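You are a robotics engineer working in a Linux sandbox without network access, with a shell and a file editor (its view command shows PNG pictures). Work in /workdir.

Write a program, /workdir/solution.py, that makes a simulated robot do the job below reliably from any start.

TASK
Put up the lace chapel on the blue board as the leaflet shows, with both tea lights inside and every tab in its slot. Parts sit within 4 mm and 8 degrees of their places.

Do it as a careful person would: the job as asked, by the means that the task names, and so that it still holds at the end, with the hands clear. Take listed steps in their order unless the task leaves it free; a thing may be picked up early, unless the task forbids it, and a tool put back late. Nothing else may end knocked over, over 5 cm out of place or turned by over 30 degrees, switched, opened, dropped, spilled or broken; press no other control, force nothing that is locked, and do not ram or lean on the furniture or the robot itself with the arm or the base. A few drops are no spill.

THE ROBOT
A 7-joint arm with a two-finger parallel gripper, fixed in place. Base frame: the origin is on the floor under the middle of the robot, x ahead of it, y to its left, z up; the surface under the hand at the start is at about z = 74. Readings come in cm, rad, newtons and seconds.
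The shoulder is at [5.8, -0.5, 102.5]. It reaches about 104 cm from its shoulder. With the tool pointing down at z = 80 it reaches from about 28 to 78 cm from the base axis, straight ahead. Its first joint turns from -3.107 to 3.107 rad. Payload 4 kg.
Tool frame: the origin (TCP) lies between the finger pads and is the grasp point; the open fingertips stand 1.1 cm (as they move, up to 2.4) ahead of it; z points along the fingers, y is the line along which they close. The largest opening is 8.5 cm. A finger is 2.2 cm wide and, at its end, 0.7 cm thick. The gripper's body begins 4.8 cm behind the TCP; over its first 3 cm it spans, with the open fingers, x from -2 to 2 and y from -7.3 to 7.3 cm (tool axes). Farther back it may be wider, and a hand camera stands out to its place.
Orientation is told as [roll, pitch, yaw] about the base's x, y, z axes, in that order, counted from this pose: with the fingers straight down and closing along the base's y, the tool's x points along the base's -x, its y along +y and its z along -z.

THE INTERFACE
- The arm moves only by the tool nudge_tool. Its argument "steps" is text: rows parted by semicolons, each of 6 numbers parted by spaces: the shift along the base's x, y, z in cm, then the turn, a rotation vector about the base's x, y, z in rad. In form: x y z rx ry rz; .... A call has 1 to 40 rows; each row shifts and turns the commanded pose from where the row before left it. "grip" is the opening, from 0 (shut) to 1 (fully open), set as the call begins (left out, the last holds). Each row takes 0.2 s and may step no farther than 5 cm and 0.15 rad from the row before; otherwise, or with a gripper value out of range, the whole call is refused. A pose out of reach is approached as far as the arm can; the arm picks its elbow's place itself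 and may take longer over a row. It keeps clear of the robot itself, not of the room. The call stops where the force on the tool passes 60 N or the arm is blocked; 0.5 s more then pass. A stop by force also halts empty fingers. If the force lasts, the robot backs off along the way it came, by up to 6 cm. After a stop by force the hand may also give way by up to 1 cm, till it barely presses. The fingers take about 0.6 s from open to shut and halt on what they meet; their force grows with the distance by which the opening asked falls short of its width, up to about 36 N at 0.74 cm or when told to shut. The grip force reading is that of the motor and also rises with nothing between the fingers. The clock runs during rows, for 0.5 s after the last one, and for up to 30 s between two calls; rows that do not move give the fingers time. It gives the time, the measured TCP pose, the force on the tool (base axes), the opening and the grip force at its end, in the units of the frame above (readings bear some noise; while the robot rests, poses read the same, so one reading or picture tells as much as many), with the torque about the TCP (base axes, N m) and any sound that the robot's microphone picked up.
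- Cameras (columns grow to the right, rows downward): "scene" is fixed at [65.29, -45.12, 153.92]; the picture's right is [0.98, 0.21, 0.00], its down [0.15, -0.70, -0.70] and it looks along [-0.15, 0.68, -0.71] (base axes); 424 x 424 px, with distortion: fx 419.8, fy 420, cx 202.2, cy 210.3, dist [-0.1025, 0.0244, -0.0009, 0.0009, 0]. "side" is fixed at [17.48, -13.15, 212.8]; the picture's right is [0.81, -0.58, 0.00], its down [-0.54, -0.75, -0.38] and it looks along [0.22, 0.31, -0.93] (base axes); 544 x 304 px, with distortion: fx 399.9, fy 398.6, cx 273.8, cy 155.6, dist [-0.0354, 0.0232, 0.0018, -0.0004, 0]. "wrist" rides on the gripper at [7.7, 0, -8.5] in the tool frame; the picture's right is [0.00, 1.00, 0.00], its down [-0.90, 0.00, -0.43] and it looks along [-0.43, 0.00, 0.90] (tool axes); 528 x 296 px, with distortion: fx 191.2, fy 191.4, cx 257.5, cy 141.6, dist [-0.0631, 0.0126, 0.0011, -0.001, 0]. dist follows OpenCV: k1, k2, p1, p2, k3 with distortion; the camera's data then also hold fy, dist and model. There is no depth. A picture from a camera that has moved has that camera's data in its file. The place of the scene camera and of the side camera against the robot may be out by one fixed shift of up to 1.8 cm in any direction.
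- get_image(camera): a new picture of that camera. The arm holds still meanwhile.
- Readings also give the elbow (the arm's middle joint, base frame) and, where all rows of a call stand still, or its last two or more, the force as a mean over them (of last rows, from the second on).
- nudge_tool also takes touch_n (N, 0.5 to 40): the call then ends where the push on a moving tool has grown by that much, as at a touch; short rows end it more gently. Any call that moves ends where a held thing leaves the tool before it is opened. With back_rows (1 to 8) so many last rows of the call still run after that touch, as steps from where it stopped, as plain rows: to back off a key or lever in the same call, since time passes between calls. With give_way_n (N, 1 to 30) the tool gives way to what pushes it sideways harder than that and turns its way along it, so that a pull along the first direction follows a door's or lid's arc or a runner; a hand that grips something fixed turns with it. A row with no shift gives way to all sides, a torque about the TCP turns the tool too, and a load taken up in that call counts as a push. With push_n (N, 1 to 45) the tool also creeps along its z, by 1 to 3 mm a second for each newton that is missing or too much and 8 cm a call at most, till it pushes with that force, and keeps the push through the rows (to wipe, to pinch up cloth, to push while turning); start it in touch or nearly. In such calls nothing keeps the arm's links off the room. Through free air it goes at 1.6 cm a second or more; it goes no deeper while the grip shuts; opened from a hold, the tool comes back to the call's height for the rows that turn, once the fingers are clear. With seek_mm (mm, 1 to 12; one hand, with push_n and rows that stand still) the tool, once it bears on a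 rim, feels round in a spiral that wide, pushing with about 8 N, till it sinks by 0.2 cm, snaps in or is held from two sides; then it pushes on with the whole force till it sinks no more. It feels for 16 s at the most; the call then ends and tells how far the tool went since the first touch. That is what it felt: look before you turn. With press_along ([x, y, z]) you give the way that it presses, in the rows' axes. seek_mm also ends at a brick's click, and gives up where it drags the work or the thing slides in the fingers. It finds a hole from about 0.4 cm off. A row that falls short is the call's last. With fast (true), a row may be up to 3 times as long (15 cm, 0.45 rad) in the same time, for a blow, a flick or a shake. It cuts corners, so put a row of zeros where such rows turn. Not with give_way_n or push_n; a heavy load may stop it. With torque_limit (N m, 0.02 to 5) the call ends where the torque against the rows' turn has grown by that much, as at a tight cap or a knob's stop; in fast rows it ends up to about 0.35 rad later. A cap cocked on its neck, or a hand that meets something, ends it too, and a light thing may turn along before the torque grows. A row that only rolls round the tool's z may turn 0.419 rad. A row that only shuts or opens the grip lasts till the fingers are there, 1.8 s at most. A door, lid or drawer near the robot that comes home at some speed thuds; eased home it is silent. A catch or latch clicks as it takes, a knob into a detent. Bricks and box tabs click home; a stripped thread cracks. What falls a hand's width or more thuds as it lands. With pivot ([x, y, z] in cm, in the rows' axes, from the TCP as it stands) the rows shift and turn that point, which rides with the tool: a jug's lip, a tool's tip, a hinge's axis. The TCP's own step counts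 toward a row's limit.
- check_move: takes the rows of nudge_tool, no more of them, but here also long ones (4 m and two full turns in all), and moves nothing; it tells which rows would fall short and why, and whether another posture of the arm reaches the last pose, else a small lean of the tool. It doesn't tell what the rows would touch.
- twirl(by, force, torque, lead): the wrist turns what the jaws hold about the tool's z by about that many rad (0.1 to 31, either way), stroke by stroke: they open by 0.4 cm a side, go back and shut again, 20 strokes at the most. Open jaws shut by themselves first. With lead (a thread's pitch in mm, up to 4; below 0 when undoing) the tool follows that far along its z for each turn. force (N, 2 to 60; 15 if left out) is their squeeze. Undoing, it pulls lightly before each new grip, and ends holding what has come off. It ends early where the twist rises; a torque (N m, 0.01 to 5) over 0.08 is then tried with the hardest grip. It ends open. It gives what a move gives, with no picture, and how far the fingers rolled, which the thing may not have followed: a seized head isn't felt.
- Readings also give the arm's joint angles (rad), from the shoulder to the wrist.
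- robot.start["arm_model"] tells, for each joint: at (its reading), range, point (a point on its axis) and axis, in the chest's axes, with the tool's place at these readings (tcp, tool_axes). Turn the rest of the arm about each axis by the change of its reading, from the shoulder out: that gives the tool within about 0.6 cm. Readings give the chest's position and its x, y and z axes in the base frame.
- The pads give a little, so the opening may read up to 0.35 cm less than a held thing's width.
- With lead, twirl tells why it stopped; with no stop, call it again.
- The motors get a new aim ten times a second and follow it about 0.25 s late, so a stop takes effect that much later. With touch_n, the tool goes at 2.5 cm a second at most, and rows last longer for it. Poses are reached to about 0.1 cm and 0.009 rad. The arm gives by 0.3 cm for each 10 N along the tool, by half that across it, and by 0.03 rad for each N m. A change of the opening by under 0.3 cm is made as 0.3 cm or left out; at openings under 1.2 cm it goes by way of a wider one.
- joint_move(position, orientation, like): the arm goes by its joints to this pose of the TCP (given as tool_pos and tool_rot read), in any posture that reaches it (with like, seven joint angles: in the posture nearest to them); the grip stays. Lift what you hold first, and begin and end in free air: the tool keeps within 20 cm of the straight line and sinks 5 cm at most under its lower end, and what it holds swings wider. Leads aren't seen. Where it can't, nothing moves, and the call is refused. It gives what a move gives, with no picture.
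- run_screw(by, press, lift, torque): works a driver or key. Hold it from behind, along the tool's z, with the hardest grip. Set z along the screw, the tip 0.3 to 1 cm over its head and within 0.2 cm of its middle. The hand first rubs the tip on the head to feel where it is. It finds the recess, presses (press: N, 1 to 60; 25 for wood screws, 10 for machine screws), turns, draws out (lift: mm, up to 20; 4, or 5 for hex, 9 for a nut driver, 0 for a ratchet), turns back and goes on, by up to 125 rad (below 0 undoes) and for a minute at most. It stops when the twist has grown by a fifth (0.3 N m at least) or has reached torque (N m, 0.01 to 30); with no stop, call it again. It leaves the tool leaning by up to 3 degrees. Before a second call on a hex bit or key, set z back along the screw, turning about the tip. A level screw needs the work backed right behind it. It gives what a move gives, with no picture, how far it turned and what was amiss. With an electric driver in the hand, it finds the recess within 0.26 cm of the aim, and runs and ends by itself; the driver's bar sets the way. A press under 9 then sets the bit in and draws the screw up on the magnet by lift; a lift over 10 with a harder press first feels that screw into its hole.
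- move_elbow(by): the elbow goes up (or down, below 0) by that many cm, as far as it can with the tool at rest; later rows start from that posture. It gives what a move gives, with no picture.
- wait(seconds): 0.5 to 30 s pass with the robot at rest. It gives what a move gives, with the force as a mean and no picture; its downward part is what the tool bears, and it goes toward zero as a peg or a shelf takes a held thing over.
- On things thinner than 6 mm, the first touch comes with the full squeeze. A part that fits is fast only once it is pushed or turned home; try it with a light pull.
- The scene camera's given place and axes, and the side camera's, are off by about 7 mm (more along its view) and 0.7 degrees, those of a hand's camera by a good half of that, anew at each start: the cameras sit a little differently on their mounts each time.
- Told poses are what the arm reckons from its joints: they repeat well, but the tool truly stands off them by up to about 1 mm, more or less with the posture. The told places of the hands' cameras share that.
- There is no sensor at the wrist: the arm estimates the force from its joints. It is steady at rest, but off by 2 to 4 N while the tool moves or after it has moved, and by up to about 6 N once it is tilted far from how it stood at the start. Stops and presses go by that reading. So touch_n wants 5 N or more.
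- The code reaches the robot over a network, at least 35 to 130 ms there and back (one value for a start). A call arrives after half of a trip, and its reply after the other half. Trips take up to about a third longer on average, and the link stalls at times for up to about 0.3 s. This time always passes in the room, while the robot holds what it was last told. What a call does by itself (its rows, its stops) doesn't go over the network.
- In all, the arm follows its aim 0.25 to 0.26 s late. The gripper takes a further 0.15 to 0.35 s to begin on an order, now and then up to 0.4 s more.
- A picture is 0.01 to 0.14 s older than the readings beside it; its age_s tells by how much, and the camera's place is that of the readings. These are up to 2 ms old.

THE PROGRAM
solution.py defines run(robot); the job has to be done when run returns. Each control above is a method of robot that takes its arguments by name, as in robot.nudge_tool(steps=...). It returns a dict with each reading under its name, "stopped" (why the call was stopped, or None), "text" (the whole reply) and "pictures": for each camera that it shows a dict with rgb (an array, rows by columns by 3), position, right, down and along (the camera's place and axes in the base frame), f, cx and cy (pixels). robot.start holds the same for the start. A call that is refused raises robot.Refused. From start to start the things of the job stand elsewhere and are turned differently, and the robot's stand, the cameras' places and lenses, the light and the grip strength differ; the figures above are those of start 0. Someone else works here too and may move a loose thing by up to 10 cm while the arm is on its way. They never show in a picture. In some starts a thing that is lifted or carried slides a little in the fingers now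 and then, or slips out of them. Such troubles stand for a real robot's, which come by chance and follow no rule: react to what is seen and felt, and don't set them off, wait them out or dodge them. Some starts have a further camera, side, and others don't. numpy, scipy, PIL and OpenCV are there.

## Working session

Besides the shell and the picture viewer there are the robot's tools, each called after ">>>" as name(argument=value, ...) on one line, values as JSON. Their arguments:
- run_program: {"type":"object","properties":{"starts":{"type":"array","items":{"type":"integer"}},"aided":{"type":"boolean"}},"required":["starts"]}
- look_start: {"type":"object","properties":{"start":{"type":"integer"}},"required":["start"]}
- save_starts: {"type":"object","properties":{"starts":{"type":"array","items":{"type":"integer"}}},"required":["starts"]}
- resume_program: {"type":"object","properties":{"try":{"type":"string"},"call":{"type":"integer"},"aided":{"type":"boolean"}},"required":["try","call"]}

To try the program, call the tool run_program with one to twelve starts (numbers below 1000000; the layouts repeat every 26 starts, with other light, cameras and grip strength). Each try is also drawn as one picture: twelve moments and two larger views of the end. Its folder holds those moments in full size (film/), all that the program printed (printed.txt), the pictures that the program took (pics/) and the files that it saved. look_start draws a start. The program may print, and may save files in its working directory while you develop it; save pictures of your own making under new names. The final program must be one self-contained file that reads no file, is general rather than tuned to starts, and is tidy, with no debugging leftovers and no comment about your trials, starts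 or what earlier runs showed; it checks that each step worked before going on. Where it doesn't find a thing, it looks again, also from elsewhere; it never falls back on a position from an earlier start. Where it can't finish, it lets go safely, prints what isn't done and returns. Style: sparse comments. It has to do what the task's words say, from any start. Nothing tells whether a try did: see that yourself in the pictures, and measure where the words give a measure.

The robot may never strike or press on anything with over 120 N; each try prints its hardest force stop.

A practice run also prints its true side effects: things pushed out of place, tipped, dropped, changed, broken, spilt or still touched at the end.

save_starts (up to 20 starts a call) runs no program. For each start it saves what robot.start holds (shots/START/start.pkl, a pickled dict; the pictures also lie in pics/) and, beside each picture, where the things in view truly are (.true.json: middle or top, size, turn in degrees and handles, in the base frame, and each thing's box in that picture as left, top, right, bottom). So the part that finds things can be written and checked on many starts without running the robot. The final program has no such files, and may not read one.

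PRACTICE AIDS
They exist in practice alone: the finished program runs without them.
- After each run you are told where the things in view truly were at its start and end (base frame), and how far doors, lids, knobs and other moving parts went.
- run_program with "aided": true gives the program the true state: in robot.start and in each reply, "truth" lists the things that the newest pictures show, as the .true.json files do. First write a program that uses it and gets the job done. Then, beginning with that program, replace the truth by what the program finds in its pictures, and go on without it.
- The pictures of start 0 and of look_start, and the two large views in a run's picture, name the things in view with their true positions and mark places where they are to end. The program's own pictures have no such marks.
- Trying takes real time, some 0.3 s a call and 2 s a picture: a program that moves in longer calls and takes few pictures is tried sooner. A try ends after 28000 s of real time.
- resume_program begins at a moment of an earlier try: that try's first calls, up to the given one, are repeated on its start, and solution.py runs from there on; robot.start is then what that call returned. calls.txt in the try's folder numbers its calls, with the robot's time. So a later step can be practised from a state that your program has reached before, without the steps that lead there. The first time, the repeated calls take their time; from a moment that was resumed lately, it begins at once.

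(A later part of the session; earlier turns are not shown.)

```bash
cd /workdir && cat src/10_model.py
```

```text
"""Puts up the lace chapel in the leaflet's order, guided by the wrist camera and by touch. Lengths are in cm."""
from collections import Counter, namedtuple
from contextlib import suppress
from functools import lru_cache
from itertools import product
from operator import itemgetter

import cv2
import numpy as np
from numpy.linalg import inv, norm
from scipy import ndimage
from scipy.linalg import eigvalsh
from scipy.optimize import least_squares
from scipy.spatial import ConvexHull, KDTree
from scipy.spatial.transform import Rotation

PI = np.pi
X, Y, Z = np.eye(3)
TABLE = 74.0
DECK = 1.8  # height of the board and the racks
TAB = 1.2
THICK = 0.25
PLAY = 0.035  # of a tab in its slot, to each side

# Right half of each panel's outline as (x, z), from the foot of the tab upward.
PANELS = {
    'fence': [(2.15, 0), (2.15, TAB), (2.9, TAB), (2.9, 4.25)],
    'tall wall': [(1.7, 0), (1.7, TAB), (2.5, TAB), (2.5, 13)],
    'long wall': [(4.3, 0), (4.3, TAB), (5.2, TAB), (5.2, 6.6)],
    'gable': [(2.5, 0), (2.5, TAB), (3.3, TAB), (3.3, 7.2), (0.05, 10.45)],
    'fir': [(1, 0), (1, TAB), (2.3, TAB), (1.27, 4.05), (1.87, 4.05), (0.85, 6.9), (1.35, 6.9), (0.3, 9.2)],
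}
HEIGHT = {**{kind: half[-1][1] for kind, half in PANELS.items()}, 'tea light': 3, 'roof': 6.55, 'spire': 9.9}
# Where a panel can be pinched across its edges: the width there, and how far along the panel that is.
PINCHES = {'fence': [(5.8, 2.7), (5.8, 3.4)], 'tall wall': [(5.0, z) for z in (3.2, 4.8, 6.5, 8.2, 10, 11.8)],
           'long wall': [(6.6, x) for x in (-3.2, -1.6, 0, 1.6, 3.2)], 'gable': [(6.6, z) for z in (3.2, 4.7, 6.2)],
           'fir': [(3.74, 4.05), (2.7, 6.9), (4.6, TAB)]}
PLATES = {'board': (16, 8.5), 'narrow rack': (14.8, 4), 'wide rack': (12.9, 6)}
# What each plate takes where: kind, x, y, quarter turns.
SEATS = {
    'board': [('tea light', -6.8, 2.8, 0), ('tea light', 3.9, 2.8, 0),
              ('long wall', 3.9, 6.4, 0), ('long wall', 3.9, -0.8, 2), ('gable', -1.6, 2.8, 1), ('gable', 9.4, 2.8, 3),
              ('tall wall', -6.8, 5.6, 0), ('tall wall', -9.6, 2.8, 1), ('tall wall', -6.8, 0, 2),
              ('tall wall', -4, 2.8, 3), ('spire', -6.8, 2.8, 0), ('roof', 3.9, 2.8, 0),
              *[('fence', x, -6.2, 2) for x in (-12, -5.6, 5.6, 12)],
              ('fir', -13.4, 4.5, 0), ('fir', 13.4, 5.5, 0), ('fir', 13.4, -0.5, 2)],
    'narrow rack': [(kind, 3.8 * (i - 3.5), 0, 1) for i, kind in enumerate(['fence'] * 4 + ['tall wall'] * 4)],
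    'wide rack': [(kind, 3.8 * (i - 3), 0, 1) for i, kind in enumerate(['fir'] * 3 + ['long wall'] * 2 + ['gable'] * 2)],
}
SEAT_HEIGHT = {'tea light': DECK, 'roof': 6.45, 'spire': 11.8}
STEPS = [('tea light',), ('long wall', 'gable'), ('tall wall',), ('spire', 'roof'), ('fence',), ('fir',)]


class Trouble(Exception):
    pass


class Dropped(Trouble):
    pass


def shift(v):
    T = np.eye(4)
    T[:3, 3] = v
    return T


def turn(v):
    T = np.eye(4)
    T[:3, :3] = Rotation.from_rotvec(v).as_matrix()
    return T


def flat(x, y, yaw, z=0.0):
    return shift([x, y, z]) @ turn(yaw * Z)


def carry(T, points):
    return np.asarray(points, float) @ T[:3, :3].T + T[:3, 3]


def unit(v):
    return v / (norm(v, axis=-1, keepdims=True) + 1e-12)


def wrap(angle):
    return (angle + PI) % (2 * PI) - PI


def gap(A, B):
    """Shift and rotation vector, in the base's axes, that lead from pose A to pose B."""
    return np.r_[B[:3, 3] - A[:3, 3], Rotation.from_matrix(B[:3, :3] @ A[:3, :3].T).as_rotvec()]


def moved(T, step):
    T = T.copy()
    T[:3, :3] = Rotation.from_rotvec(step[3:]).as_matrix() @ T[:3, :3]
    T[:3, 3] += step[:3]
    return T


def raised(T, by):
    return shift(by * Z) @ T


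def dotted(corners, spacing, closed=True, trim=0.0):
    """Points along a chain of straight edges, and the direction of the edge at each."""
    corners = np.asarray(corners, float)
    points, tangents = [], []
    for a, b in zip(corners, np.roll(corners, -1, 0) if closed else corners[1:]):
        length = norm(b - a) - 2 * trim
        if length > 0:
            count = int(np.ceil(length / spacing)) + 1
            points += [a + unit(b - a) * (trim + s) for s in np.linspace(0, length, count)]
            tangents += [unit(b - a)] * count
    return np.reshape(points, (-1, 3)), np.reshape(tangents, (-1, 3))


def rectangle(x, y, z):
    return np.array([(x, -y, z), (x, y, z), (-x, y, z), (-x, -y, z)], float)


def circle(radius, z, count=16):
    a = np.arange(count) * 2 * PI / count
    return np.c_[radius * np.cos(a), radius * np.sin(a), np.full(count, z)]


def outline(kind):
    half = PANELS[kind]
    return np.array([(x, 0, z) for x, z in half] + [(-x, 0, z) for x, z in half[::-1]], float)


def on_leaflet(points):
    """From the plane of the sheet, about its middle, to the frame of its stand; it leans back toward +y."""
    return carry(shift([0, 7.2, 15.5]) @ turn(np.radians(61) * X), points)


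@lru_cache(None)
def pieces(kind):
    """The convex pieces of a thing."""
    if kind in PANELS:
        return [np.r_[rectangle(x0, THICK / 2, z0), rectangle(x1, THICK / 2, z1)]
                for (x0, z0), (x1, z1) in zip(PANELS[kind], PANELS[kind][1:]) if z1 > z0]
    if kind in PLATES:
        return [np.r_[rectangle(*PLATES[kind], 0), rectangle(*PLATES[kind], DECK)]]
    if kind == 'leaflet':
        return [hull(kind)]
    if kind == 'tea light':
        return [np.r_[circle(1.8, 0), circle(1.8, 1.8)]]
    if kind == 'spire':
        return [np.r_[rectangle(3.68, 3.68, 0.15), rectangle(0.4, 0.4, 6.8)]]
    slopes = [np.array([(6.4, 0, 4.9), (6.4, y, 0.15), (-6.4, y, 0.15), (-6.4, 0, 4.9)]) for y in (-4.79, 4.79)]
    return slopes + [np.array([(5, 0, 4.9), (5, 0, 6.55), (-5, 0, 6.55), (-5, 0, 4.9)])]


@lru_cache(None)
def cloud(kind):
    """Points on a thing's surface, to keep the hand away from."""
    if kind in PANELS:
        rim = dotted(outline(kind), 0.4)[0]
        return np.concatenate([rim, rim[::2] * [0.66, 1, 1], rim[::2] * [0.33, 1, 1], rim[::2] * [0, 1, 1]])
    if kind in PLATES:
        x, y = PLATES[kind]
        loops = [rectangle(x - d, y - d, DECK) for d in np.arange(0, y, 1.5)] + [rectangle(x, y, 0.6)]
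        return np.concatenate([dotted(loop, 1)[0] for loop in loops])
    if kind == 'leaflet':
        loops = [rectangle(20.5, 12.5 * s, 28.5 * (1 - s)) + (14.4 - 3.3 * s) * Y for s in np.linspace(0.01, 1, 20)]
        return np.concatenate([dotted(loop, 1.5)[0] for loop in loops])
    if kind == 'tea light':
        return np.r_[circle(1.8, 0), circle(1.8, 1.8), [3 * Z]]
    if kind == 'roof':
        loops = [rectangle(6.4, 4.9 - z, z) for z in np.arange(0.1, 4.9, 0.6)] + [pieces(kind)[2]]
    else:
        loops = [rectangle(*[max(3.7 - z / 2.1, 0.7)] * 2, z) for z in np.linspace(0, 9.9, 12)]
    return np.concatenate([dotted(loop, 0.6)[0] for loop in loops])


@lru_cache(None)
def hull(kind):
    points = np.concatenate([cloud(kind) + side * THICK / 2 * Y for side in (1, -1)])
    return points[ConvexHull(points).vertices]


class Thing:
    """A part, a plate or a seat; its pose is told against a base, on which it rides, or else against the room."""

    def __init__(self, kind, local, base=None):
        self.kind, self.local, self.base = kind, local, base
        self.astray = False  # touched, and not yet known to stand properly
        self.seats = [Thing(k, flat(x, y, quarters * PI / 2, SEAT_HEIGHT.get(k, DECK - TAB)), self)
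                      for k, x, y, quarters in SEATS.get(kind, [])]

    @property
    def pose(self):
        return self.base.pose @ self.local if self.base else self.local

    @property
    def bodies(self):
        return [carry(self.pose, piece) for piece in pieces(self.kind)]

    @property
    def root(self):
        return self.base.root if self.base else self


def clouds(things):
    return np.concatenate([np.zeros((0, 3))] + [carry(thing.pose, cloud(thing.kind)) for thing in things])


# ---------------------------------------------------------------- the hand and the arm

SHOULDER = np.array([6.0, 0.0, 102.48])
UPPER_ARM, FOREARM, WRIST = 42.08, 31.43, 30.95
DOWN = turn(PI * Y)
CAMERA = np.array([7.63, -0.1, -8.42])
LENS = shift(CAMERA) @ turn(-0.445 * Y) @ turn(PI / 2 * Z)


def tip_length(opening):
    return np.sqrt(5.75 ** 2 - (opening / 2 - 0.56) ** 2) - 3.33


def solid(*levels):
    """Corners of a convex body, from (z, least x, most x, least y, most y) at each of its levels."""
    return np.array([(x, y, z) for z, x0, x1, y0, y1 in levels for x in (x0, x1) for y in (y0, y1)], float)


def finger_solids(opening):
    h, tip = opening / 2, tip_length(opening)
    swing = np.arccos((h - 0.56) / 5.75) - 0.991
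    y, z = 3.06 + 3.17 * np.cos(swing), 3.17 * np.sin(swing) - 8.37
    return [solid((tip, -1.1, 1.1, h, h + 0.7), (tip - 1, -1.1, 1.1, h, h + 0.7)),
            solid((tip - 0.6, -1.1, 1.1, h, h + 1.25), (tip - 4.2, -1.1, 1.1, h, h + 1.45)),
            solid((tip - 4, -1.35, 1.35, h, h + 1.5), (tip - 6.2, -1.95, 1.95, 0.7 * h, 0.7 * h + 1.8),
                  (-8.7, -1.95, 1.95, 0, 2)),
            solid((tip - 4.4, -0.7, 0.7, h, h + 2.8), (z + 0.3, -0.7, 0.7, 0, y + 0.75),
                  (z - 0.8, -0.7, 0.7, 0, y + 0.75))]


def hand_solids(opening):
    """The hand's convex pieces in the tool's frame, with the finger on the +y side only."""
    return finger_solids(opening) + [
        np.r_[circle(3.9, -10.7), circle(4.3, -36)],
        solid((-4.9, -1.5, 1.5, -2.2, 2.2), (-8.8, -2.6, 2.6, -4.4, 4.4), (-10.7, -3, 3, -3.9, 3.9)),
        solid((-8.4, -6.5, 0, -2.8, 2.8), (-12.5, -6.5, 0, -2.8, 2.8)),
        solid((-8.5, 7, 10, -2.2, 2.2), (-13, 3, 10.4, -2.2, 2.2)),
        solid((-14.4, 0, 8.5, -5, 5), (-17.7, 0, 8.5, -5, 5))]


@lru_cache(None)
def hand_field(opening):
    """Distance to the hand on a grid in the tool's frame, for y >= 0."""
    origin, cell = np.array([-10, 0, -36]), 0.2
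    free = np.ones((126, 60, 216), bool)
    for body in hand_solids(opening):
        low = np.maximum(0, (body.min(0) - origin) // cell).astype(int)
        high = ((body.max(0) - origin) // cell + 2).astype(int)
        index = np.mgrid[tuple(map(slice, low, high))].reshape(3, -1).T
        planes = ConvexHull(body).equations
        inside = ((origin + cell * index) @ planes[:, :3].T + planes[:, 3]).max(1) < cell / 2
        free[tuple(index[inside].T)] = False
    field = ndimage.distance_transform_edt(free, cell) - ndimage.distance_transform_edt(~free, cell)
    return np.minimum(field, 4).astype(np.float32), origin, cell


def clearance(poses, opening, points):
    """The hand's distance, up to 4, from the nearest of the points at each pose."""
    field, origin, cell = hand_field(opening)
    poses = np.reshape(poses, (-1, 4, 4)).astype(np.float32)
    local = (points.astype(np.float32) - poses[:, None, :3, 3]) @ poses[:, :3, :3]
    local[..., 1] = abs(local[..., 1])
    index = np.rint((local - origin) / cell).astype(np.int32)
    inside = ((index >= 0) & (index < field.shape)).all(-1)
    distances = np.full(inside.shape, 4, np.float32)
    distances[inside] = field[tuple(index[inside].T)]
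    return distances.min(1, initial=4)


def headroom(poses, opening, plates):
    """How far the hand stays off the table and the plates at each pose; only the fingertips may graze them."""
    points = np.concatenate(hand_solids(opening))
    points = np.r_[points, finger_solids(opening)[0] * [0, 1, 1], finger_solids(opening)[0] - 2 * Z]
    points = np.r_[points, points * [1, -1, 1]]
    places = points @ np.swapaxes(poses[:, :3, :3], 1, 2) + poses[:, None, :3, 3]
    room = places[..., 2] - TABLE
    for plate in plates:
        x, y = PLATES[plate.kind]
        room = np.minimum(room, (abs(carry(inv(plate.pose), places)) - [x + 0.3, y + 0.3, DECK]).max(-1))
    return (room + 0.15 - np.clip(0.15 * (tip_length(opening) - points[:, 2]), 0, 1.2)).min(1, initial=4)


def joints(T):
    """Joint angles with the elbow up, and the distance from shoulder to wrist, for one pose or many."""
    wrist = T[..., :3, 3] - WRIST * T[..., :3, 2] - SHOULDER
    span = np.clip(norm(wrist, axis=-1), 12, UPPER_ARM + FOREARM - 0.01)
    base = np.arctan2(wrist[..., 1], wrist[..., 0])
    elbow = PI - np.arccos((UPPER_ARM ** 2 + FOREARM ** 2 - span ** 2) / (2 * UPPER_ARM * FOREARM))
    lift = (np.arctan2(norm(wrist[..., :2], axis=-1), wrist[..., 2])
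            - np.arccos((UPPER_ARM ** 2 + span ** 2 - FOREARM ** 2) / (2 * UPPER_ARM * span)))
    R = Rotation.from_euler('ZY', np.stack([base, lift + elbow], -1)).inv().as_matrix() @ T[..., :3, :3]
    bend = np.where(abs(np.arctan2(R[..., 1, 2], R[..., 0, 2])) < 1.9, 1, -1)
    hand = (np.arctan2(-bend * R[..., 1, 2], bend * R[..., 0, 2]), bend * np.arccos(np.clip(R[..., 2, 2], -1, 1)),
            np.arctan2(bend * R[..., 2, 1], bend * R[..., 2, 0]))
    return np.array([base, lift, elbow, *hand]), norm(wrist, axis=-1)


def tool_at(q):
    return (shift(SHOULDER) @ turn(q[0] * Z) @ turn(q[1] * Y) @ shift(UPPER_ARM * Z) @ turn(q[2] * Y)
            @ shift(FOREARM * Z) @ turn(-q[3] * Z) @ turn(q[4] * Y) @ turn((PI - q[5]) * Z) @ shift(WRIST * Z))


def strain(T):
    """Above 0 where a pose lies at the edge of what the arm can take."""
    q, span = joints(T)
    return np.max([span - 72.3, 25.5 - span, 20 * (abs(q[4]) - 1.95), np.minimum(span - 66, 10 * (abs(q[5]) - 2.85))], 0)


def awkwardness(T):
    """A mild cost for a wrist that is far turned, straight or bent backward."""
    q = joints(T)[0]
    return 0.15 * q[5] ** 2 + np.clip(10 * (0.3 - q[4]), 0, 2)


def column(T, top):
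    """Poses from T up to a height, drawn back along the fingers' plane where they would be out of reach."""
    inward = unit((SHOULDER - T[:3, 3] + WRIST * T[:3, 2]) * [1, 1, 0])
    back = unit(np.cross(T[:3, 1], Z))
    back = back * np.sign(back @ inward) if abs(back @ inward) > 0.45 else inward
    path = [T]
    for z in np.linspace(T[2, 3], top, max(0, int(np.ceil((top - T[2, 3]) / 2))) + 1)[1:]:
        options = np.array([shift(back * d + (z - path[-1][2, 3]) * Z) @ path[-1] for d in np.arange(0, 5, 0.25)])
        path.append(options[np.maximum(strain(options), 0).argmin()])
    return path


def swing(A, B, wrist):
    """Poses between two others, evenly spaced in the joints; `wrist` holds the last three joints' readings at the first."""
    start, end = joints(A)[0], joints(B)[0]
    start[3:] = wrist + min(wrap(start[3:] - wrist), wrap(start[3:] * [1, -1, 1] + [PI, 0, PI] - wrist), key=norm)
    count = int(max(norm(gap(A, B)[:3]) / 3, abs(end - start).max() / 0.11)) + 2
    return [tool_at(q) for q in np.linspace(start, end, count)[1:-1]]
```

```bash
cd /workdir && cat src/20_vision.py src/25_fallen.py
```

```text
# ---------------------------------------------------------------- seeing

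def ramp(value, low, high):
    return np.clip((value - low) / (high - low), 0, 1)


def balanced(rgb):
    """The picture, scaled so that the commonest grey reads 1."""
    pixels = cv2.blur(rgb, (5, 5))[::3, ::3].reshape(-1, 3)
    pixels = pixels[pixels.mean(1) >= min(55, pixels.mean())]
    tints, tint, level = pixels / (pixels.mean(1, keepdims=True) + 1e-3), np.ones(3), pixels.mean() + 1
    for radius in (0.14, 0.1, 0.07, 0.05):
        near = norm(tints - tint, axis=1) < radius
        if near.sum() > 200:
            tint, level = np.median(tints[near], 0), np.median(pixels[near].mean(1))
    return (rgb / tint / level).astype(np.float32)


class View:
    def __init__(self, picture, opening, mount):
        self.lens = picture
        self.told = shift(picture['position'])
        axes = np.array([picture['right'], picture['down'], picture['along']], float).T
        self.told[:3, :3] = Rotation.from_matrix(axes).as_matrix()
        self.pose = self.told @ mount
        r, g, b = np.moveaxis(balanced(np.asarray(picture['rgb'], np.float32)), -1, 0)
        total = r + g + b + 0.1
        light, warm, rosy = total / 3, (r - b) / total, (r - g) / total
        yellow = ramp(warm, 0.07, 0.11) * ramp(rosy, 0.01, 0.03) * ramp(rosy, 0.2, 0.15)
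        plain = ramp(abs(rosy), 0.05, 0.035) * ramp(warm, -0.06, -0.04)
        self.layers = {
            'r': r, 'g': g, 'b': b, 'light': light,
            'blue': ramp(warm, -0.05, -0.09), 'red': ramp(rosy - 2 * abs(g - b) / total, 0.04, 0.25),
            'green': ramp(rosy, -0.06, -0.12) * ramp((g - b) / total, 0.04, 0.1),
            'yellow': yellow, 'gold': yellow * ramp(warm, 0.21, 0.27),
            'pale': plain * ramp(warm, 0.13, 0.1) * ramp(light, 1.15, 1.55),
            'grey': plain * ramp(warm, 0.06, 0.03) * ramp(light, 1.45, 1.2) * ramp(light, 0.35, 0.5)}
        self.layers['red'] = cv2.morphologyEx(self.layers['red'], cv2.MORPH_CLOSE, np.ones((5, 5), np.uint8))
        tool = self.told @ inv(LENS)
        fingers = [carry(tool, body * [1, side, 1]) for body in finger_solids(opening) for side in (1, -1)]
        self.hidden = self.fingers = cv2.dilate(self.draw(fingers), np.ones((9, 9), np.uint8)) > 0
        self.decks = self.draw([])

    def hide(self, bodies):
        self.hidden = self.fingers | (cv2.dilate(self.draw(bodies), np.ones((3, 3), np.uint8)) > 0)

    def sunk(self, points):
        """Which of the points lie behind one of the decks that have been marked in this view."""
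        return (points[..., 2] < TABLE + DECK - 0.1) & (self.read(self.decks, points) > 0.5)

    def project(self, points):
        local = (points - self.pose[:3, 3]) @ self.pose[:3, :3]
        x, y = np.moveaxis(np.clip(local[..., :2] / np.maximum(local[..., 2:], 1e-3), -3, 3), -1, 0)
        lens = self.lens
        k1, k2, p1, p2, k3 = lens.get('dist', [0] * 5)
        rr = np.minimum(x * x + y * y, 4)
        gain = 1 + rr * (k1 + rr * (k2 + rr * k3))
        return np.stack([(x * gain + 2 * p1 * x * y + p2 * (rr + 2 * x * x)) * lens['f'] + lens['cx'],
                         (y * gain + p1 * (rr + 2 * y * y) + 2 * p2 * x * y) * lens.get('fy', lens['f']) + lens['cy']], -1)

    def draw(self, bodies):
        mask = np.zeros(self.layers['light'].shape, np.uint8)
        for body in bodies:
            cv2.fillConvexPoly(mask, cv2.convexHull(np.rint(self.project(body) * 8).astype(np.int32)), 1, shift=3)
        return mask

    def read(self, layer, points):
        """A layer's values where these points show; nan outside the picture and behind the fingers."""
        uv = self.project(points)
        image = np.where(self.hidden, np.nan, self.layers[layer]) if isinstance(layer, str) else layer.astype(float)
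        return ndimage.map_coordinates(image, [uv[..., 1], uv[..., 0]], order=1, cval=np.nan)


@lru_cache(None)
def template(kind):
    """Groups of (layer, weight, points) that tell how a thing looks."""
    if kind in PLATES:
        x, y = PLATES[kind]
        colour = 'blue' if kind == 'board' else 'yellow'
        ring = [dotted(rectangle(x + d, y + d, DECK), 2.5)[0] for d in (-0.6, -2.5, 1.2)]
        groups = [(colour, 0.7, ring[0]), (colour, 0.3, ring[1]), (colour, -0.7, ring[2])]
        for name, layer, z in (('fence', 'gold', 3.2), ('fir', 'green', 4.5)):
            spots = [(sx, d, z) for k, sx, _, _ in SEATS[kind] if k == name and kind != 'board' for d in (-0.7, 0.7)]
            if spots:
                groups += [(layer, 0.3, np.array(spots)), (layer, -0.3, np.array(spots) * [-1, 1, 1])]
        return groups
    if kind == 'leaflet':
        def frame(x, y):
            return on_leaflet(np.array([(a * x, b * y, 0) for a, b in product(np.linspace(-1, 1, 9), repeat=2)
                                        if max(abs(a), abs(b)) == 1]))
        return [('pale', 1, frame(19.8, 14.2)), ('pale', -0.7, frame(22, 16.4))]
    if kind == 'tea light':
        return [('pale', 0.7, circle(1.25, 1.8, 8)), ('pale', -0.7, circle(2.9, 1.8, 12)),
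                ('grey', 0.3, circle(3.2, 1.8, 12))]
    if kind == 'roof':
        inner = np.r_[dotted(rectangle(5.9, 4.3, 0.6), 3)[0], dotted(rectangle(5.9, 0.9, 4), 4)[0]]
        outer = np.r_[dotted(rectangle(7.3, 5.6, 0.6), 3)[0], rectangle(7.3, 3, 4)]
    else:
        inner = np.r_[dotted(rectangle(2.9, 2.9, 0.6), 2)[0], rectangle(1.2, 1.2, 4)]
        outer = np.r_[dotted(rectangle(4.2, 4.2, 0.6), 2)[0], dotted(rectangle(3.3, 3.3, 4), 3.3)[0]]
    return [('red', 1, inner), ('red', -0.8, outer)]


def search(views, groups, centre, span, cell, yaws, z=TABLE):
    """Matches a template all over a square; gives the best score, its yaw and the place of every cell."""
    pad = int(max(norm(points[:, :2], axis=1).max() for _, _, points in groups) / cell) + 2
    n = int(span / cell)
    grid = np.stack(np.meshgrid(*[np.arange(-n - pad, n + pad + 1) * cell] * 2, [0.0], indexing='ij'), -1)[:, :, 0]
    grid = grid + [centre[0], centre[1], z]

    @lru_cache(None)
    def plane(layer, height):
        values = np.array([view.read(layer, grid + height * Z) for view in views])
        mean = (np.nansum(values, 0) + 0.003) / (np.isfinite(values).sum(0) + 0.01)
        return mean.astype(np.float32)

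    scores = np.zeros((len(yaws), 2 * n + 1, 2 * n + 1), np.float32)
    for score, yaw in zip(scores, yaws):
        for layer, weight, points in groups:
            cells = np.rint(carry(turn(yaw * Z), points)[:, :2] / cell).astype(int) + pad
            score += weight / len(points) * sum(plane(layer, round(height, 1))[i:i + 2 * n + 1, j:j + 2 * n + 1]
                                                for (i, j), height in zip(cells, points[:, 2]))
    return scores.max(0), np.asarray(yaws)[scores.argmax(0)], grid[pad:-pad, pad:-pad]


def detect(views, kind, centre, span, count=1, z=TABLE):
    """The best few (score, pose) of a kind of thing in a square."""
    period = {'tea light': 0.01, 'spire': PI / 2, 'roof': PI, 'board': PI}.get(kind, 2 * PI)
    cell = 0.5 if kind in ('tea light', 'spire') else 1
    scores, yaws, grid = search(views, template(kind), centre, span, cell, np.arange(0, period, 0.07), z)
    found = []
    for _ in range(count):
        best = np.unravel_index(scores.argmax(), scores.shape)
        scores[norm(grid - grid[best], axis=-1) < (30 if kind == 'leaflet' else 3)] = -1
        fine, yaw, place = search(views, template(kind), grid[best], 1.5, cell / 3,
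                                  yaws[best] + np.linspace(-0.06, 0.06, 7), z)
        best = np.unravel_index(fine.argmax(), fine.shape)
        found.append((float(fine[best]), flat(*place[best][:2], yaw[best], z)))
    return sorted(found, key=lambda item: -item[0])


class Marks:
    """Points of a thing's edges, and the rays along which one view saw them."""

    def __init__(self, view, points, tangents, seen, visible, good, weight=1.0):
        good = good & visible
        self.view, self.points, self.tangents, self.expected = view, points[good], tangents[good], tangents[visible]
        self.rays = unit(carry(inv(view.pose), seen[good]))
        self.weights = np.full(good.sum(), weight)

    def misfit(self, T, camera=None):
        camera = inv(T) @ (self.view.pose if camera is None else camera)
        normals = unit(np.cross(self.rays @ camera[:3, :3].T, self.tangents))
        return ((self.points - camera[:3, 3]) * normals).sum(1)


def profiles(view, layer, points, tangents, across, offsets, length=0.3):
    grid = (points[:, None, None] + across[:, None, None] * offsets[:, None, None]
            + tangents[:, None, None] * np.linspace(-length, length, 5)[:, None])
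    return view.read(layer, grid).mean(-1)


def edge_marks(view, T, points, tangents, across, reach, layer, gate, weight=1.0):
    """Finds where a layer falls most steeply on the way out across each edge point."""
    spots, along, across = carry(T, points), tangents @ T[:3, :3].T, across @ T[:3, :3].T
    offsets = np.arange(-reach - 0.3, reach + 0.31, 0.04)
    values = profiles(view, layer, spots, along, across, offsets, 0.2)
    whole = np.isfinite(values).all(1)
    values = np.nan_to_num(values)
    fall = -ndimage.gaussian_filter1d(values, 1.5, order=1, mode='nearest')
    rows, k = np.arange(len(points)), fall[:, 7:-7].argmax(1) + 7
    before, peak, after = fall[rows, k - 1], fall[rows, k], fall[rows, k + 1]
    offset = offsets[k] + 0.02 * np.clip((after - before) / (2 * peak - before - after + 1e-9), -1, 1)
    seen = spots + across * offset[:, None]
    good = ((peak >= np.maximum(before, after)) & (values[rows, k + 6] < 0.85 * values[rows, k - 6])
            & (view.read(view.layers[gate], seen - 0.35 * across) > 0.5))
    return Marks(view, points, tangents, seen, whole, good, weight)


def slot_marks(view, T, seats, reach, layer='b', gate='blue'):
    """Finds the middle lines of a plate's empty slots."""
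    lines = [dotted(carry(seat.local, [(side * PANELS[seat.kind][0][0], 0, TAB) for side in (-1, 1)]), 0.6, False, 0.5)
             for seat in seats]
    points, tangents = map(np.concatenate, zip(*lines))
    spots, along = carry(T, points), tangents @ T[:3, :3].T
    across = np.cross(along, Z)
    offsets = np.linspace(-reach - 0.3, reach + 0.3, 45)
    values = profiles(view, layer, spots, along, across, offsets)
    dark = np.nan_to_num(1 - values / (np.linspace(values[:, :3].mean(1), values[:, -3:].mean(1), 45).T + 1e-6))
    depth = dark.max(1)
    weights = np.clip(dark - 0.3 * depth[:, None], 1e-9, None)
    seen = spots + across * (weights @ offsets / weights.sum(1))[:, None]
    sides = profiles(view, gate, spots, along, across, offsets[[0, -1]])
    return Marks(view, points, tangents, seen, np.isfinite(values).all(1), (depth > 0.25) & (sides > 0.5).all(1))


def slot_end_marks(view, T, seats, reach, layer, gate):
    points = np.array([carry(seat.local, (side * (PANELS[seat.kind][0][0] + PLAY), 0, TAB))
                       for seat in seats for side in (-1, 1)])
    inward = np.array([-side * seat.local[:3, 0] for seat in seats for side in (-1, 1)])
    return edge_marks(view, T, points, np.cross(Z, inward), inward, reach, layer, gate)


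def silhouette(view, T, kind):
    """Points of a part's silhouette, with the direction along it and the way out at each."""
    bodies = pieces(kind)
    hulls = [body[cv2.convexHull(view.project(carry(T, body)).astype(np.float32), returnPoints=False)[:, 0]]
             for body in bodies]
    points, tangents = map(np.concatenate, zip(*[dotted(corners, 0.6, trim=0.3) for corners in hulls]))
    across = unit(np.cross(tangents, points - (inv(T) @ view.pose)[:3, 3]))
    rim = view.read(view.draw([carry(T, body) for body in bodies]), carry(T, points + 0.3 * across)) < 0.5
    return points[rim], tangents[rim], across[rim]


def find_marks(view, kind, T, reach, slots=()):
    if kind in ('roof', 'spire'):
        return [edge_marks(view, T, *silhouette(view, T, kind), reach, 'red', 'red')]
    if kind in PANELS or kind == 'tea light' and T[2, 2] < 0.98:
        return [rim_marks(view, T, kind, reach)]
    if kind == 'tea light':
        outward = circle(1, 0, 32)
        return [edge_marks(view, T, circle(1.8, 1.8, 32), np.cross(Z, outward), outward, reach, 'r', 'light')]
    points, tangents = dotted(rectangle(*PLATES[kind], DECK), 0.7, trim=0.6)
    colours = ('b', 'blue') if kind == 'board' else ('r', 'yellow')
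    marks = [edge_marks(view, T, points, tangents, np.cross(tangents, Z), reach, *colours, 0.3)]
    return marks + [find(view, T, slots, min(reach, 0.6), *colours) for find in (slot_marks, slot_end_marks) if slots]


def spread(tangents):
    return tangents[:, :2].T @ tangents[:, :2]


Fit = namedtuple('Fit', 'pose count support share')
LEVEL, ANY = (0, 1, 5), range(6)  # the ways in which a pose may change


def refine(views, kind, T, slots=(), focus=None, reaches=(0.9, 0.5, 0.25), prior=0.01, free=LEVEL):
    """Fits a thing's pose to its edges. Tells how many edge points agree, how many of them
    in the least sure direction, and what share that is of those in sight."""
    free = np.eye(6)[[i for i in free if (kind, i) != ('tea light', 5)]]
    x, stiffness = np.zeros(len(free)), prior * np.diag(free @ np.repeat([1, 150 if kind in PLATES else 5], 3))

    def pose(x):
        return T @ moved(np.eye(4), x @ free)

    def misfit(x):
        U = pose(x)
        return np.concatenate([m.misfit(U) for m in marks])

    for reach in reaches:
        marks = [m for view in views for m in find_marks(view, kind, pose(x), reach, slots)]
        weights = np.concatenate([m.weights if focus is None else m.weights / (1 + norm(m.points - focus, axis=1) / 6)
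                                  for m in marks])
        for scale in np.geomspace(reach, reach / 4, 5):
            error = misfit(x)
            trust = weights / np.sqrt(1 + (error / scale) ** 4)
            slope = np.array([(misfit(x + 1e-4 * e) - error) / 1e-4 * trust for e in np.eye(len(x))])
            x -= np.linalg.solve(slope @ slope.T + stiffness, slope @ (error * trust) + stiffness @ x)
    agree = np.concatenate([m.tangents for m in marks])[abs(misfit(x)) < 0.6 * reach]
    expected = spread(np.concatenate([m.expected for m in marks]))
    share = eigvalsh(spread(agree) + np.eye(2), expected + np.eye(2))[0]
    return Fit(pose(x), len(agree), eigvalsh(spread(agree))[0], share)


def calibrate(views, T, slots):
    """Fits the camera's error on its mount, and the board's pose, to views of the board's slots.
    Also tells what share of the slots' points agree with the result."""
    x = np.zeros(9)

    def mount(x):
        return shift(x[3:6]) @ turn(x[6:])

    for reaches in ((1.5, 0.9, 0.5, 0.25), (0.5, 0.25), (0.25,)):
        marks = []
        for view in views:
            view.pose = view.told @ mount(x)
            seen = refine([view], 'board', T @ flat(*x[:3]), slots, reaches=reaches, free=(0, 1, 2, 5)).pose
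            marks += find_marks(view, 'board', seen, 0.25, slots)[1:]
        fit = least_squares(lambda x: np.concatenate([m.misfit(T @ flat(*x[:3]), m.view.told @ mount(x)) for m in marks]
                                                     + [x[3:6] / 20, x[6:] * 2]), x, loss='soft_l1', f_scale=0.03)
        x = fit.x
    return (abs(fit.fun) < 0.05).sum() / (50 + sum(len(m.expected) for m in marks)), mount(x), T @ flat(*x[:3])


# ---------------------------------------------------------------- finding a part in any attitude

COLOUR = {'fence': 'gold', 'fir': 'green', 'roof': 'red', 'spire': 'red'}


def grown(mask, size=3):
    return cv2.dilate(mask, np.ones((size, size), np.uint8))


def open_slots(things):
    taken = [thing.base for thing in things]
    return [seat.bodies[0] for plate in things for seat in plate.seats if seat.kind in PANELS and seat not in taken]


def evidence(view, kind, things):
    """1 where a pixel looks like a part of this kind that is not among the things, -1 where it is bare, else 0."""
    def cover(chosen):
        return grown(view.draw([body for thing in things if chosen(thing.kind) for body in thing.bodies]))

    colour, sure = COLOUR.get(kind), ~view.fingers & (grown(view.draw([slot[4:] for slot in open_slots(things)])) == 0)
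    covered = cover(lambda other: other not in PLATES)
    if colour:
        shown, explained = view.layers[colour], cover(lambda other: COLOUR.get(other) == colour or other == 'leaflet')
    else:
        light = cv2.GaussianBlur(view.layers['light'], (0, 0), 0.7)
        warm = cv2.GaussianBlur(view.layers['r'] - view.layers['b'], (0, 0), 0.7) / (3 * light + 0.1)
        if kind == 'tea light':
            tint, sign = ramp(warm, 0.17, 0.14), ramp(warm, 0.025, 0.05)
        else:
            rough = cv2.GaussianBlur(abs(light - cv2.medianBlur(light, 5)), (0, 0), 1.3) / np.sqrt(light + 0.1)
            tint = ramp(warm, 0.14, 0.1) * ramp(light, 0.45, 0.65)
            sign = 1 - grown(ramp(rough / (np.median(rough[sure]) + 1e-4), 3, 1.8))
        decks = 1 - grown(1 - view.decks)
        shown = tint * ramp(warm, -0.09, -0.05) * np.maximum.reduce([sign, ramp(light, 1.4, 1.7), decks])
        sure, explained = sure & (cover(lambda other: other in PLATES) == decks), covered
    shown = cv2.morphologyEx(shown.astype(np.float32), cv2.MORPH_CLOSE, np.ones((5, 5), np.uint8))
    return cv2.GaussianBlur(sure * (shown * (1 - explained) - (1 - shown) * (1 - covered)), (0, 0), 0.6)


def rim_marks(view, T, kind, reach):
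    """Finds the outermost change of colour across each point of a silhouette where the evidence for the part ends."""
    points, tangents, across = silhouette(view, T, kind)
    spots, along, across = carry(T, points), tangents @ T[:3, :3].T, across @ T[:3, :3].T
    offsets = np.arange(-reach - 0.28, reach + 0.29, 0.04)
    *colours, found = [np.nan_to_num(profiles(view, view.layers[layer], spots, along, across, offsets, 0.25))
                       for layer in ('r', 'g', 'b', 'found')]
    change = norm(ndimage.gaussian_filter1d(colours, 1.2, order=1, mode='nearest'), axis=0)
    peaks = (change * (change == ndimage.maximum_filter1d(change, 5)))[:, 7:-7]
    peaks *= (np.maximum(found[:, :-14], found[:, 4:-10]) > 0.1) & (found[:, 14:] < -0.3)
    peaks = peaks > 0.004 + 0.5 * peaks.max(1, keepdims=True)
    seen = spots + across * offsets[-8 - peaks[:, ::-1].argmax(1), None]
    visible = (abs(found[:, len(offsets) // 2 + 7]) > 0.3) & ~view.sunk(spots)
    return Marks(view, points, tangents, seen, visible, peaks.any(1))


def overlap(views, kind, T):
    """How well a part's silhouettes coincide with the evidence near them, from 0 to 1."""
    common, either = 0, 300
    for view in views:
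        bodies = Thing(kind, T).bodies
        for body in bodies:
            body[view.sunk(body), 2] = TABLE + DECK
        inside, found = view.draw(bodies), view.layers['found']
        common += found[inside > 0].clip(0).sum()
        either += found[grown(inside, 25) > 0].clip(0).sum() - found[inside > 0].clip(None, 0).sum()
    return common / either


class Volume:
    """The views' evidence for a part, gathered on a grid of cells round a point."""

    def __init__(self, views, kind, things, centre, span):
        self.cell = max(0.25, span / 100)
        self.origin, self.middle = np.r_[centre[:2] - span, TABLE - 1], cloud(kind).mean(0)
        self.points = 0.96 * (cloud(kind) - self.middle)
        shape = (np.array([2 * span, 2 * span, 24]) / self.cell).astype(int)
        grid = self.origin + self.cell * np.moveaxis(np.indices(shape), 0, -1)
        self.values = sum(np.nan_to_num(view.read(view.layers['found'], grid)) * ~view.sunk(grid)
                          for view in views) / len(views)
        self.values[grid[..., 2] < TABLE - 0.2] = -2

        def fill(body, margin, value):
            box = tuple(map(slice, self.index(body.min(0) - 1), self.index(body.max(0) + 1)))
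            planes = ConvexHull(body, qhull_options='QJ').equations
            self.values[box][(grid[box] @ planes[:, :3].T + planes[:, 3]).max(-1) < margin] = value

        for thing in things:
            for body in thing.bodies:
                fill(body, *((-0.2, -2) if thing.kind in PLATES else (0.02, -0.6)))
        for slot in open_slots(things):
            fill(slot, 0.25, 0.1)

    def index(self, points):
        return np.clip(np.rint((points - self.origin) / self.cell).astype(int), 0, np.array(self.values.shape) - 1)

    def score(self, turns, middles, stride=1):
        index = self.index(self.points[::stride] @ np.swapaxes(turns, -1, -2) + middles[..., None, :])
        return self.values[index[..., 0], index[..., 1], index[..., 2]].mean(-1)

    def guesses(self):
        """Poses that suit the evidence, best first, from random ones that are improved step by step."""
        random = np.random.default_rng(0)
        odds = np.maximum(ndimage.uniform_filter(np.maximum(self.values, 0) ** 3, 9), 1e-12).ravel()
        cells = np.unravel_index(random.choice(len(odds), 40000, p=odds / odds.sum()), self.values.shape)
        middles, turns = self.origin + self.cell * np.transpose(cells), Rotation.random(40000, random).as_matrix()
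        stride = len(self.points) // 50 + 1
        for keep, rounds, size in ((3000, 30, 0.7), (600, 100, 0.4), (150, 200, 0.2)):
            scores = self.score(turns, middles, stride)
            best = np.argsort(-scores)[:keep]
            turns, middles, stride = turns[best], middles[best], stride if keep > 150 else 1
            scores = self.score(turns, middles, stride)
            for _ in range(rounds):
                step = size * random.normal(size=(keep, 6)) * random.random((keep, 6)) ** 2
                tried = Rotation.from_rotvec(step[:, 3:] * 0.6).as_matrix() @ turns, middles + 2 * step[:, :3]
                new = self.score(*tried, stride)
                up = new > scores
                turns[up], middles[up], scores[up] = tried[0][up], tried[1][up], new[up]
        return [shift(middles[i]) @ turn(Rotation.from_matrix(turns[i]).as_rotvec()) @ shift(-self.middle)
                for i in np.argsort(-scores)]


def apart(kind, A, B):
    """How far a part's corners lie apart in two poses, whichever way round it is."""
    return min(norm(carry(A, hull(kind)) - carry(T, hull(kind)), axis=1).max() for T in B @ symmetries(kind))


def find_fallen(views, kind, things, centre, span=18, hints=()):
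    """A score, over 1 for a clear sighting, and the likeliest pose of a part that is not among the things."""
    for view in views:
        view.decks = view.draw([thing.bodies[0][4:] for thing in things if thing.kind in PLATES])
        view.hide([body for thing in things if thing.kind in ('roof', 'spire', 'leaflet') for body in thing.bodies])
        view.layers['found'] = evidence(view, kind, things)
    volume, guesses = Volume(views, kind, things, centre, span), []
    for T in sorted([*volume.guesses(), *hints], key=lambda T: -overlap(views, kind, T)):
        if len(guesses) < 6 and all(apart(kind, T, other) > 0.8 for other in guesses):
            guesses.append(T)

    def fitted(T):
        T, count, _, share = refine(views, kind, T, reaches=(0.8, 0.5, 0.3, 0.2, 0.15), prior=0.3, free=ANY)
        score = share * min(1, count / 80) + overlap(views, kind, T)
        if kind == 'tea light':
            score += np.mean([np.nan_to_num(view.read('yellow', carry(T, [2.4 * Z]))) for view in views]) - 0.5
        trace('   fit %.2f' % score, count, round(share, 2), T[:3, 3].round(1), T[:3, 2].round(2))
        return score, T

    best = max(map(fitted, guesses), key=itemgetter(0))
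    middle = shift(np.concatenate(pieces(kind)).max(0) * Z / 2)
    turned = [best[1] @ middle @ turn(quarters * PI / 2 * Y) @ inv(middle) for quarters in range(4)]
    return max([best, *map(fitted, turned)], key=itemgetter(0))


def grounded(kind, T):
    """A measured pose, set right where the part nearly lies on the table or on a deck."""
    if kind in PANELS and abs(T[2, 1]) > 0.999:
        middle = shift(carry(T, HEIGHT[kind] / 2 * Z))
        T = middle @ turn(np.cross(T[:3, 1], Z) * np.sign(T[2, 1])) @ inv(middle) @ T
    if kind == 'tea light' and abs(T[2, 2]) < 0.98:
        T = T @ turn(np.arctan2(T[2, 1], T[2, 0]) * Z)
    lowest = np.concatenate(Thing(kind, T).bodies)[:, 2].min()
    return next((raised(T, z - lowest) for z in (TABLE, TABLE + DECK) if abs(z - lowest) < 0.25), T)
```

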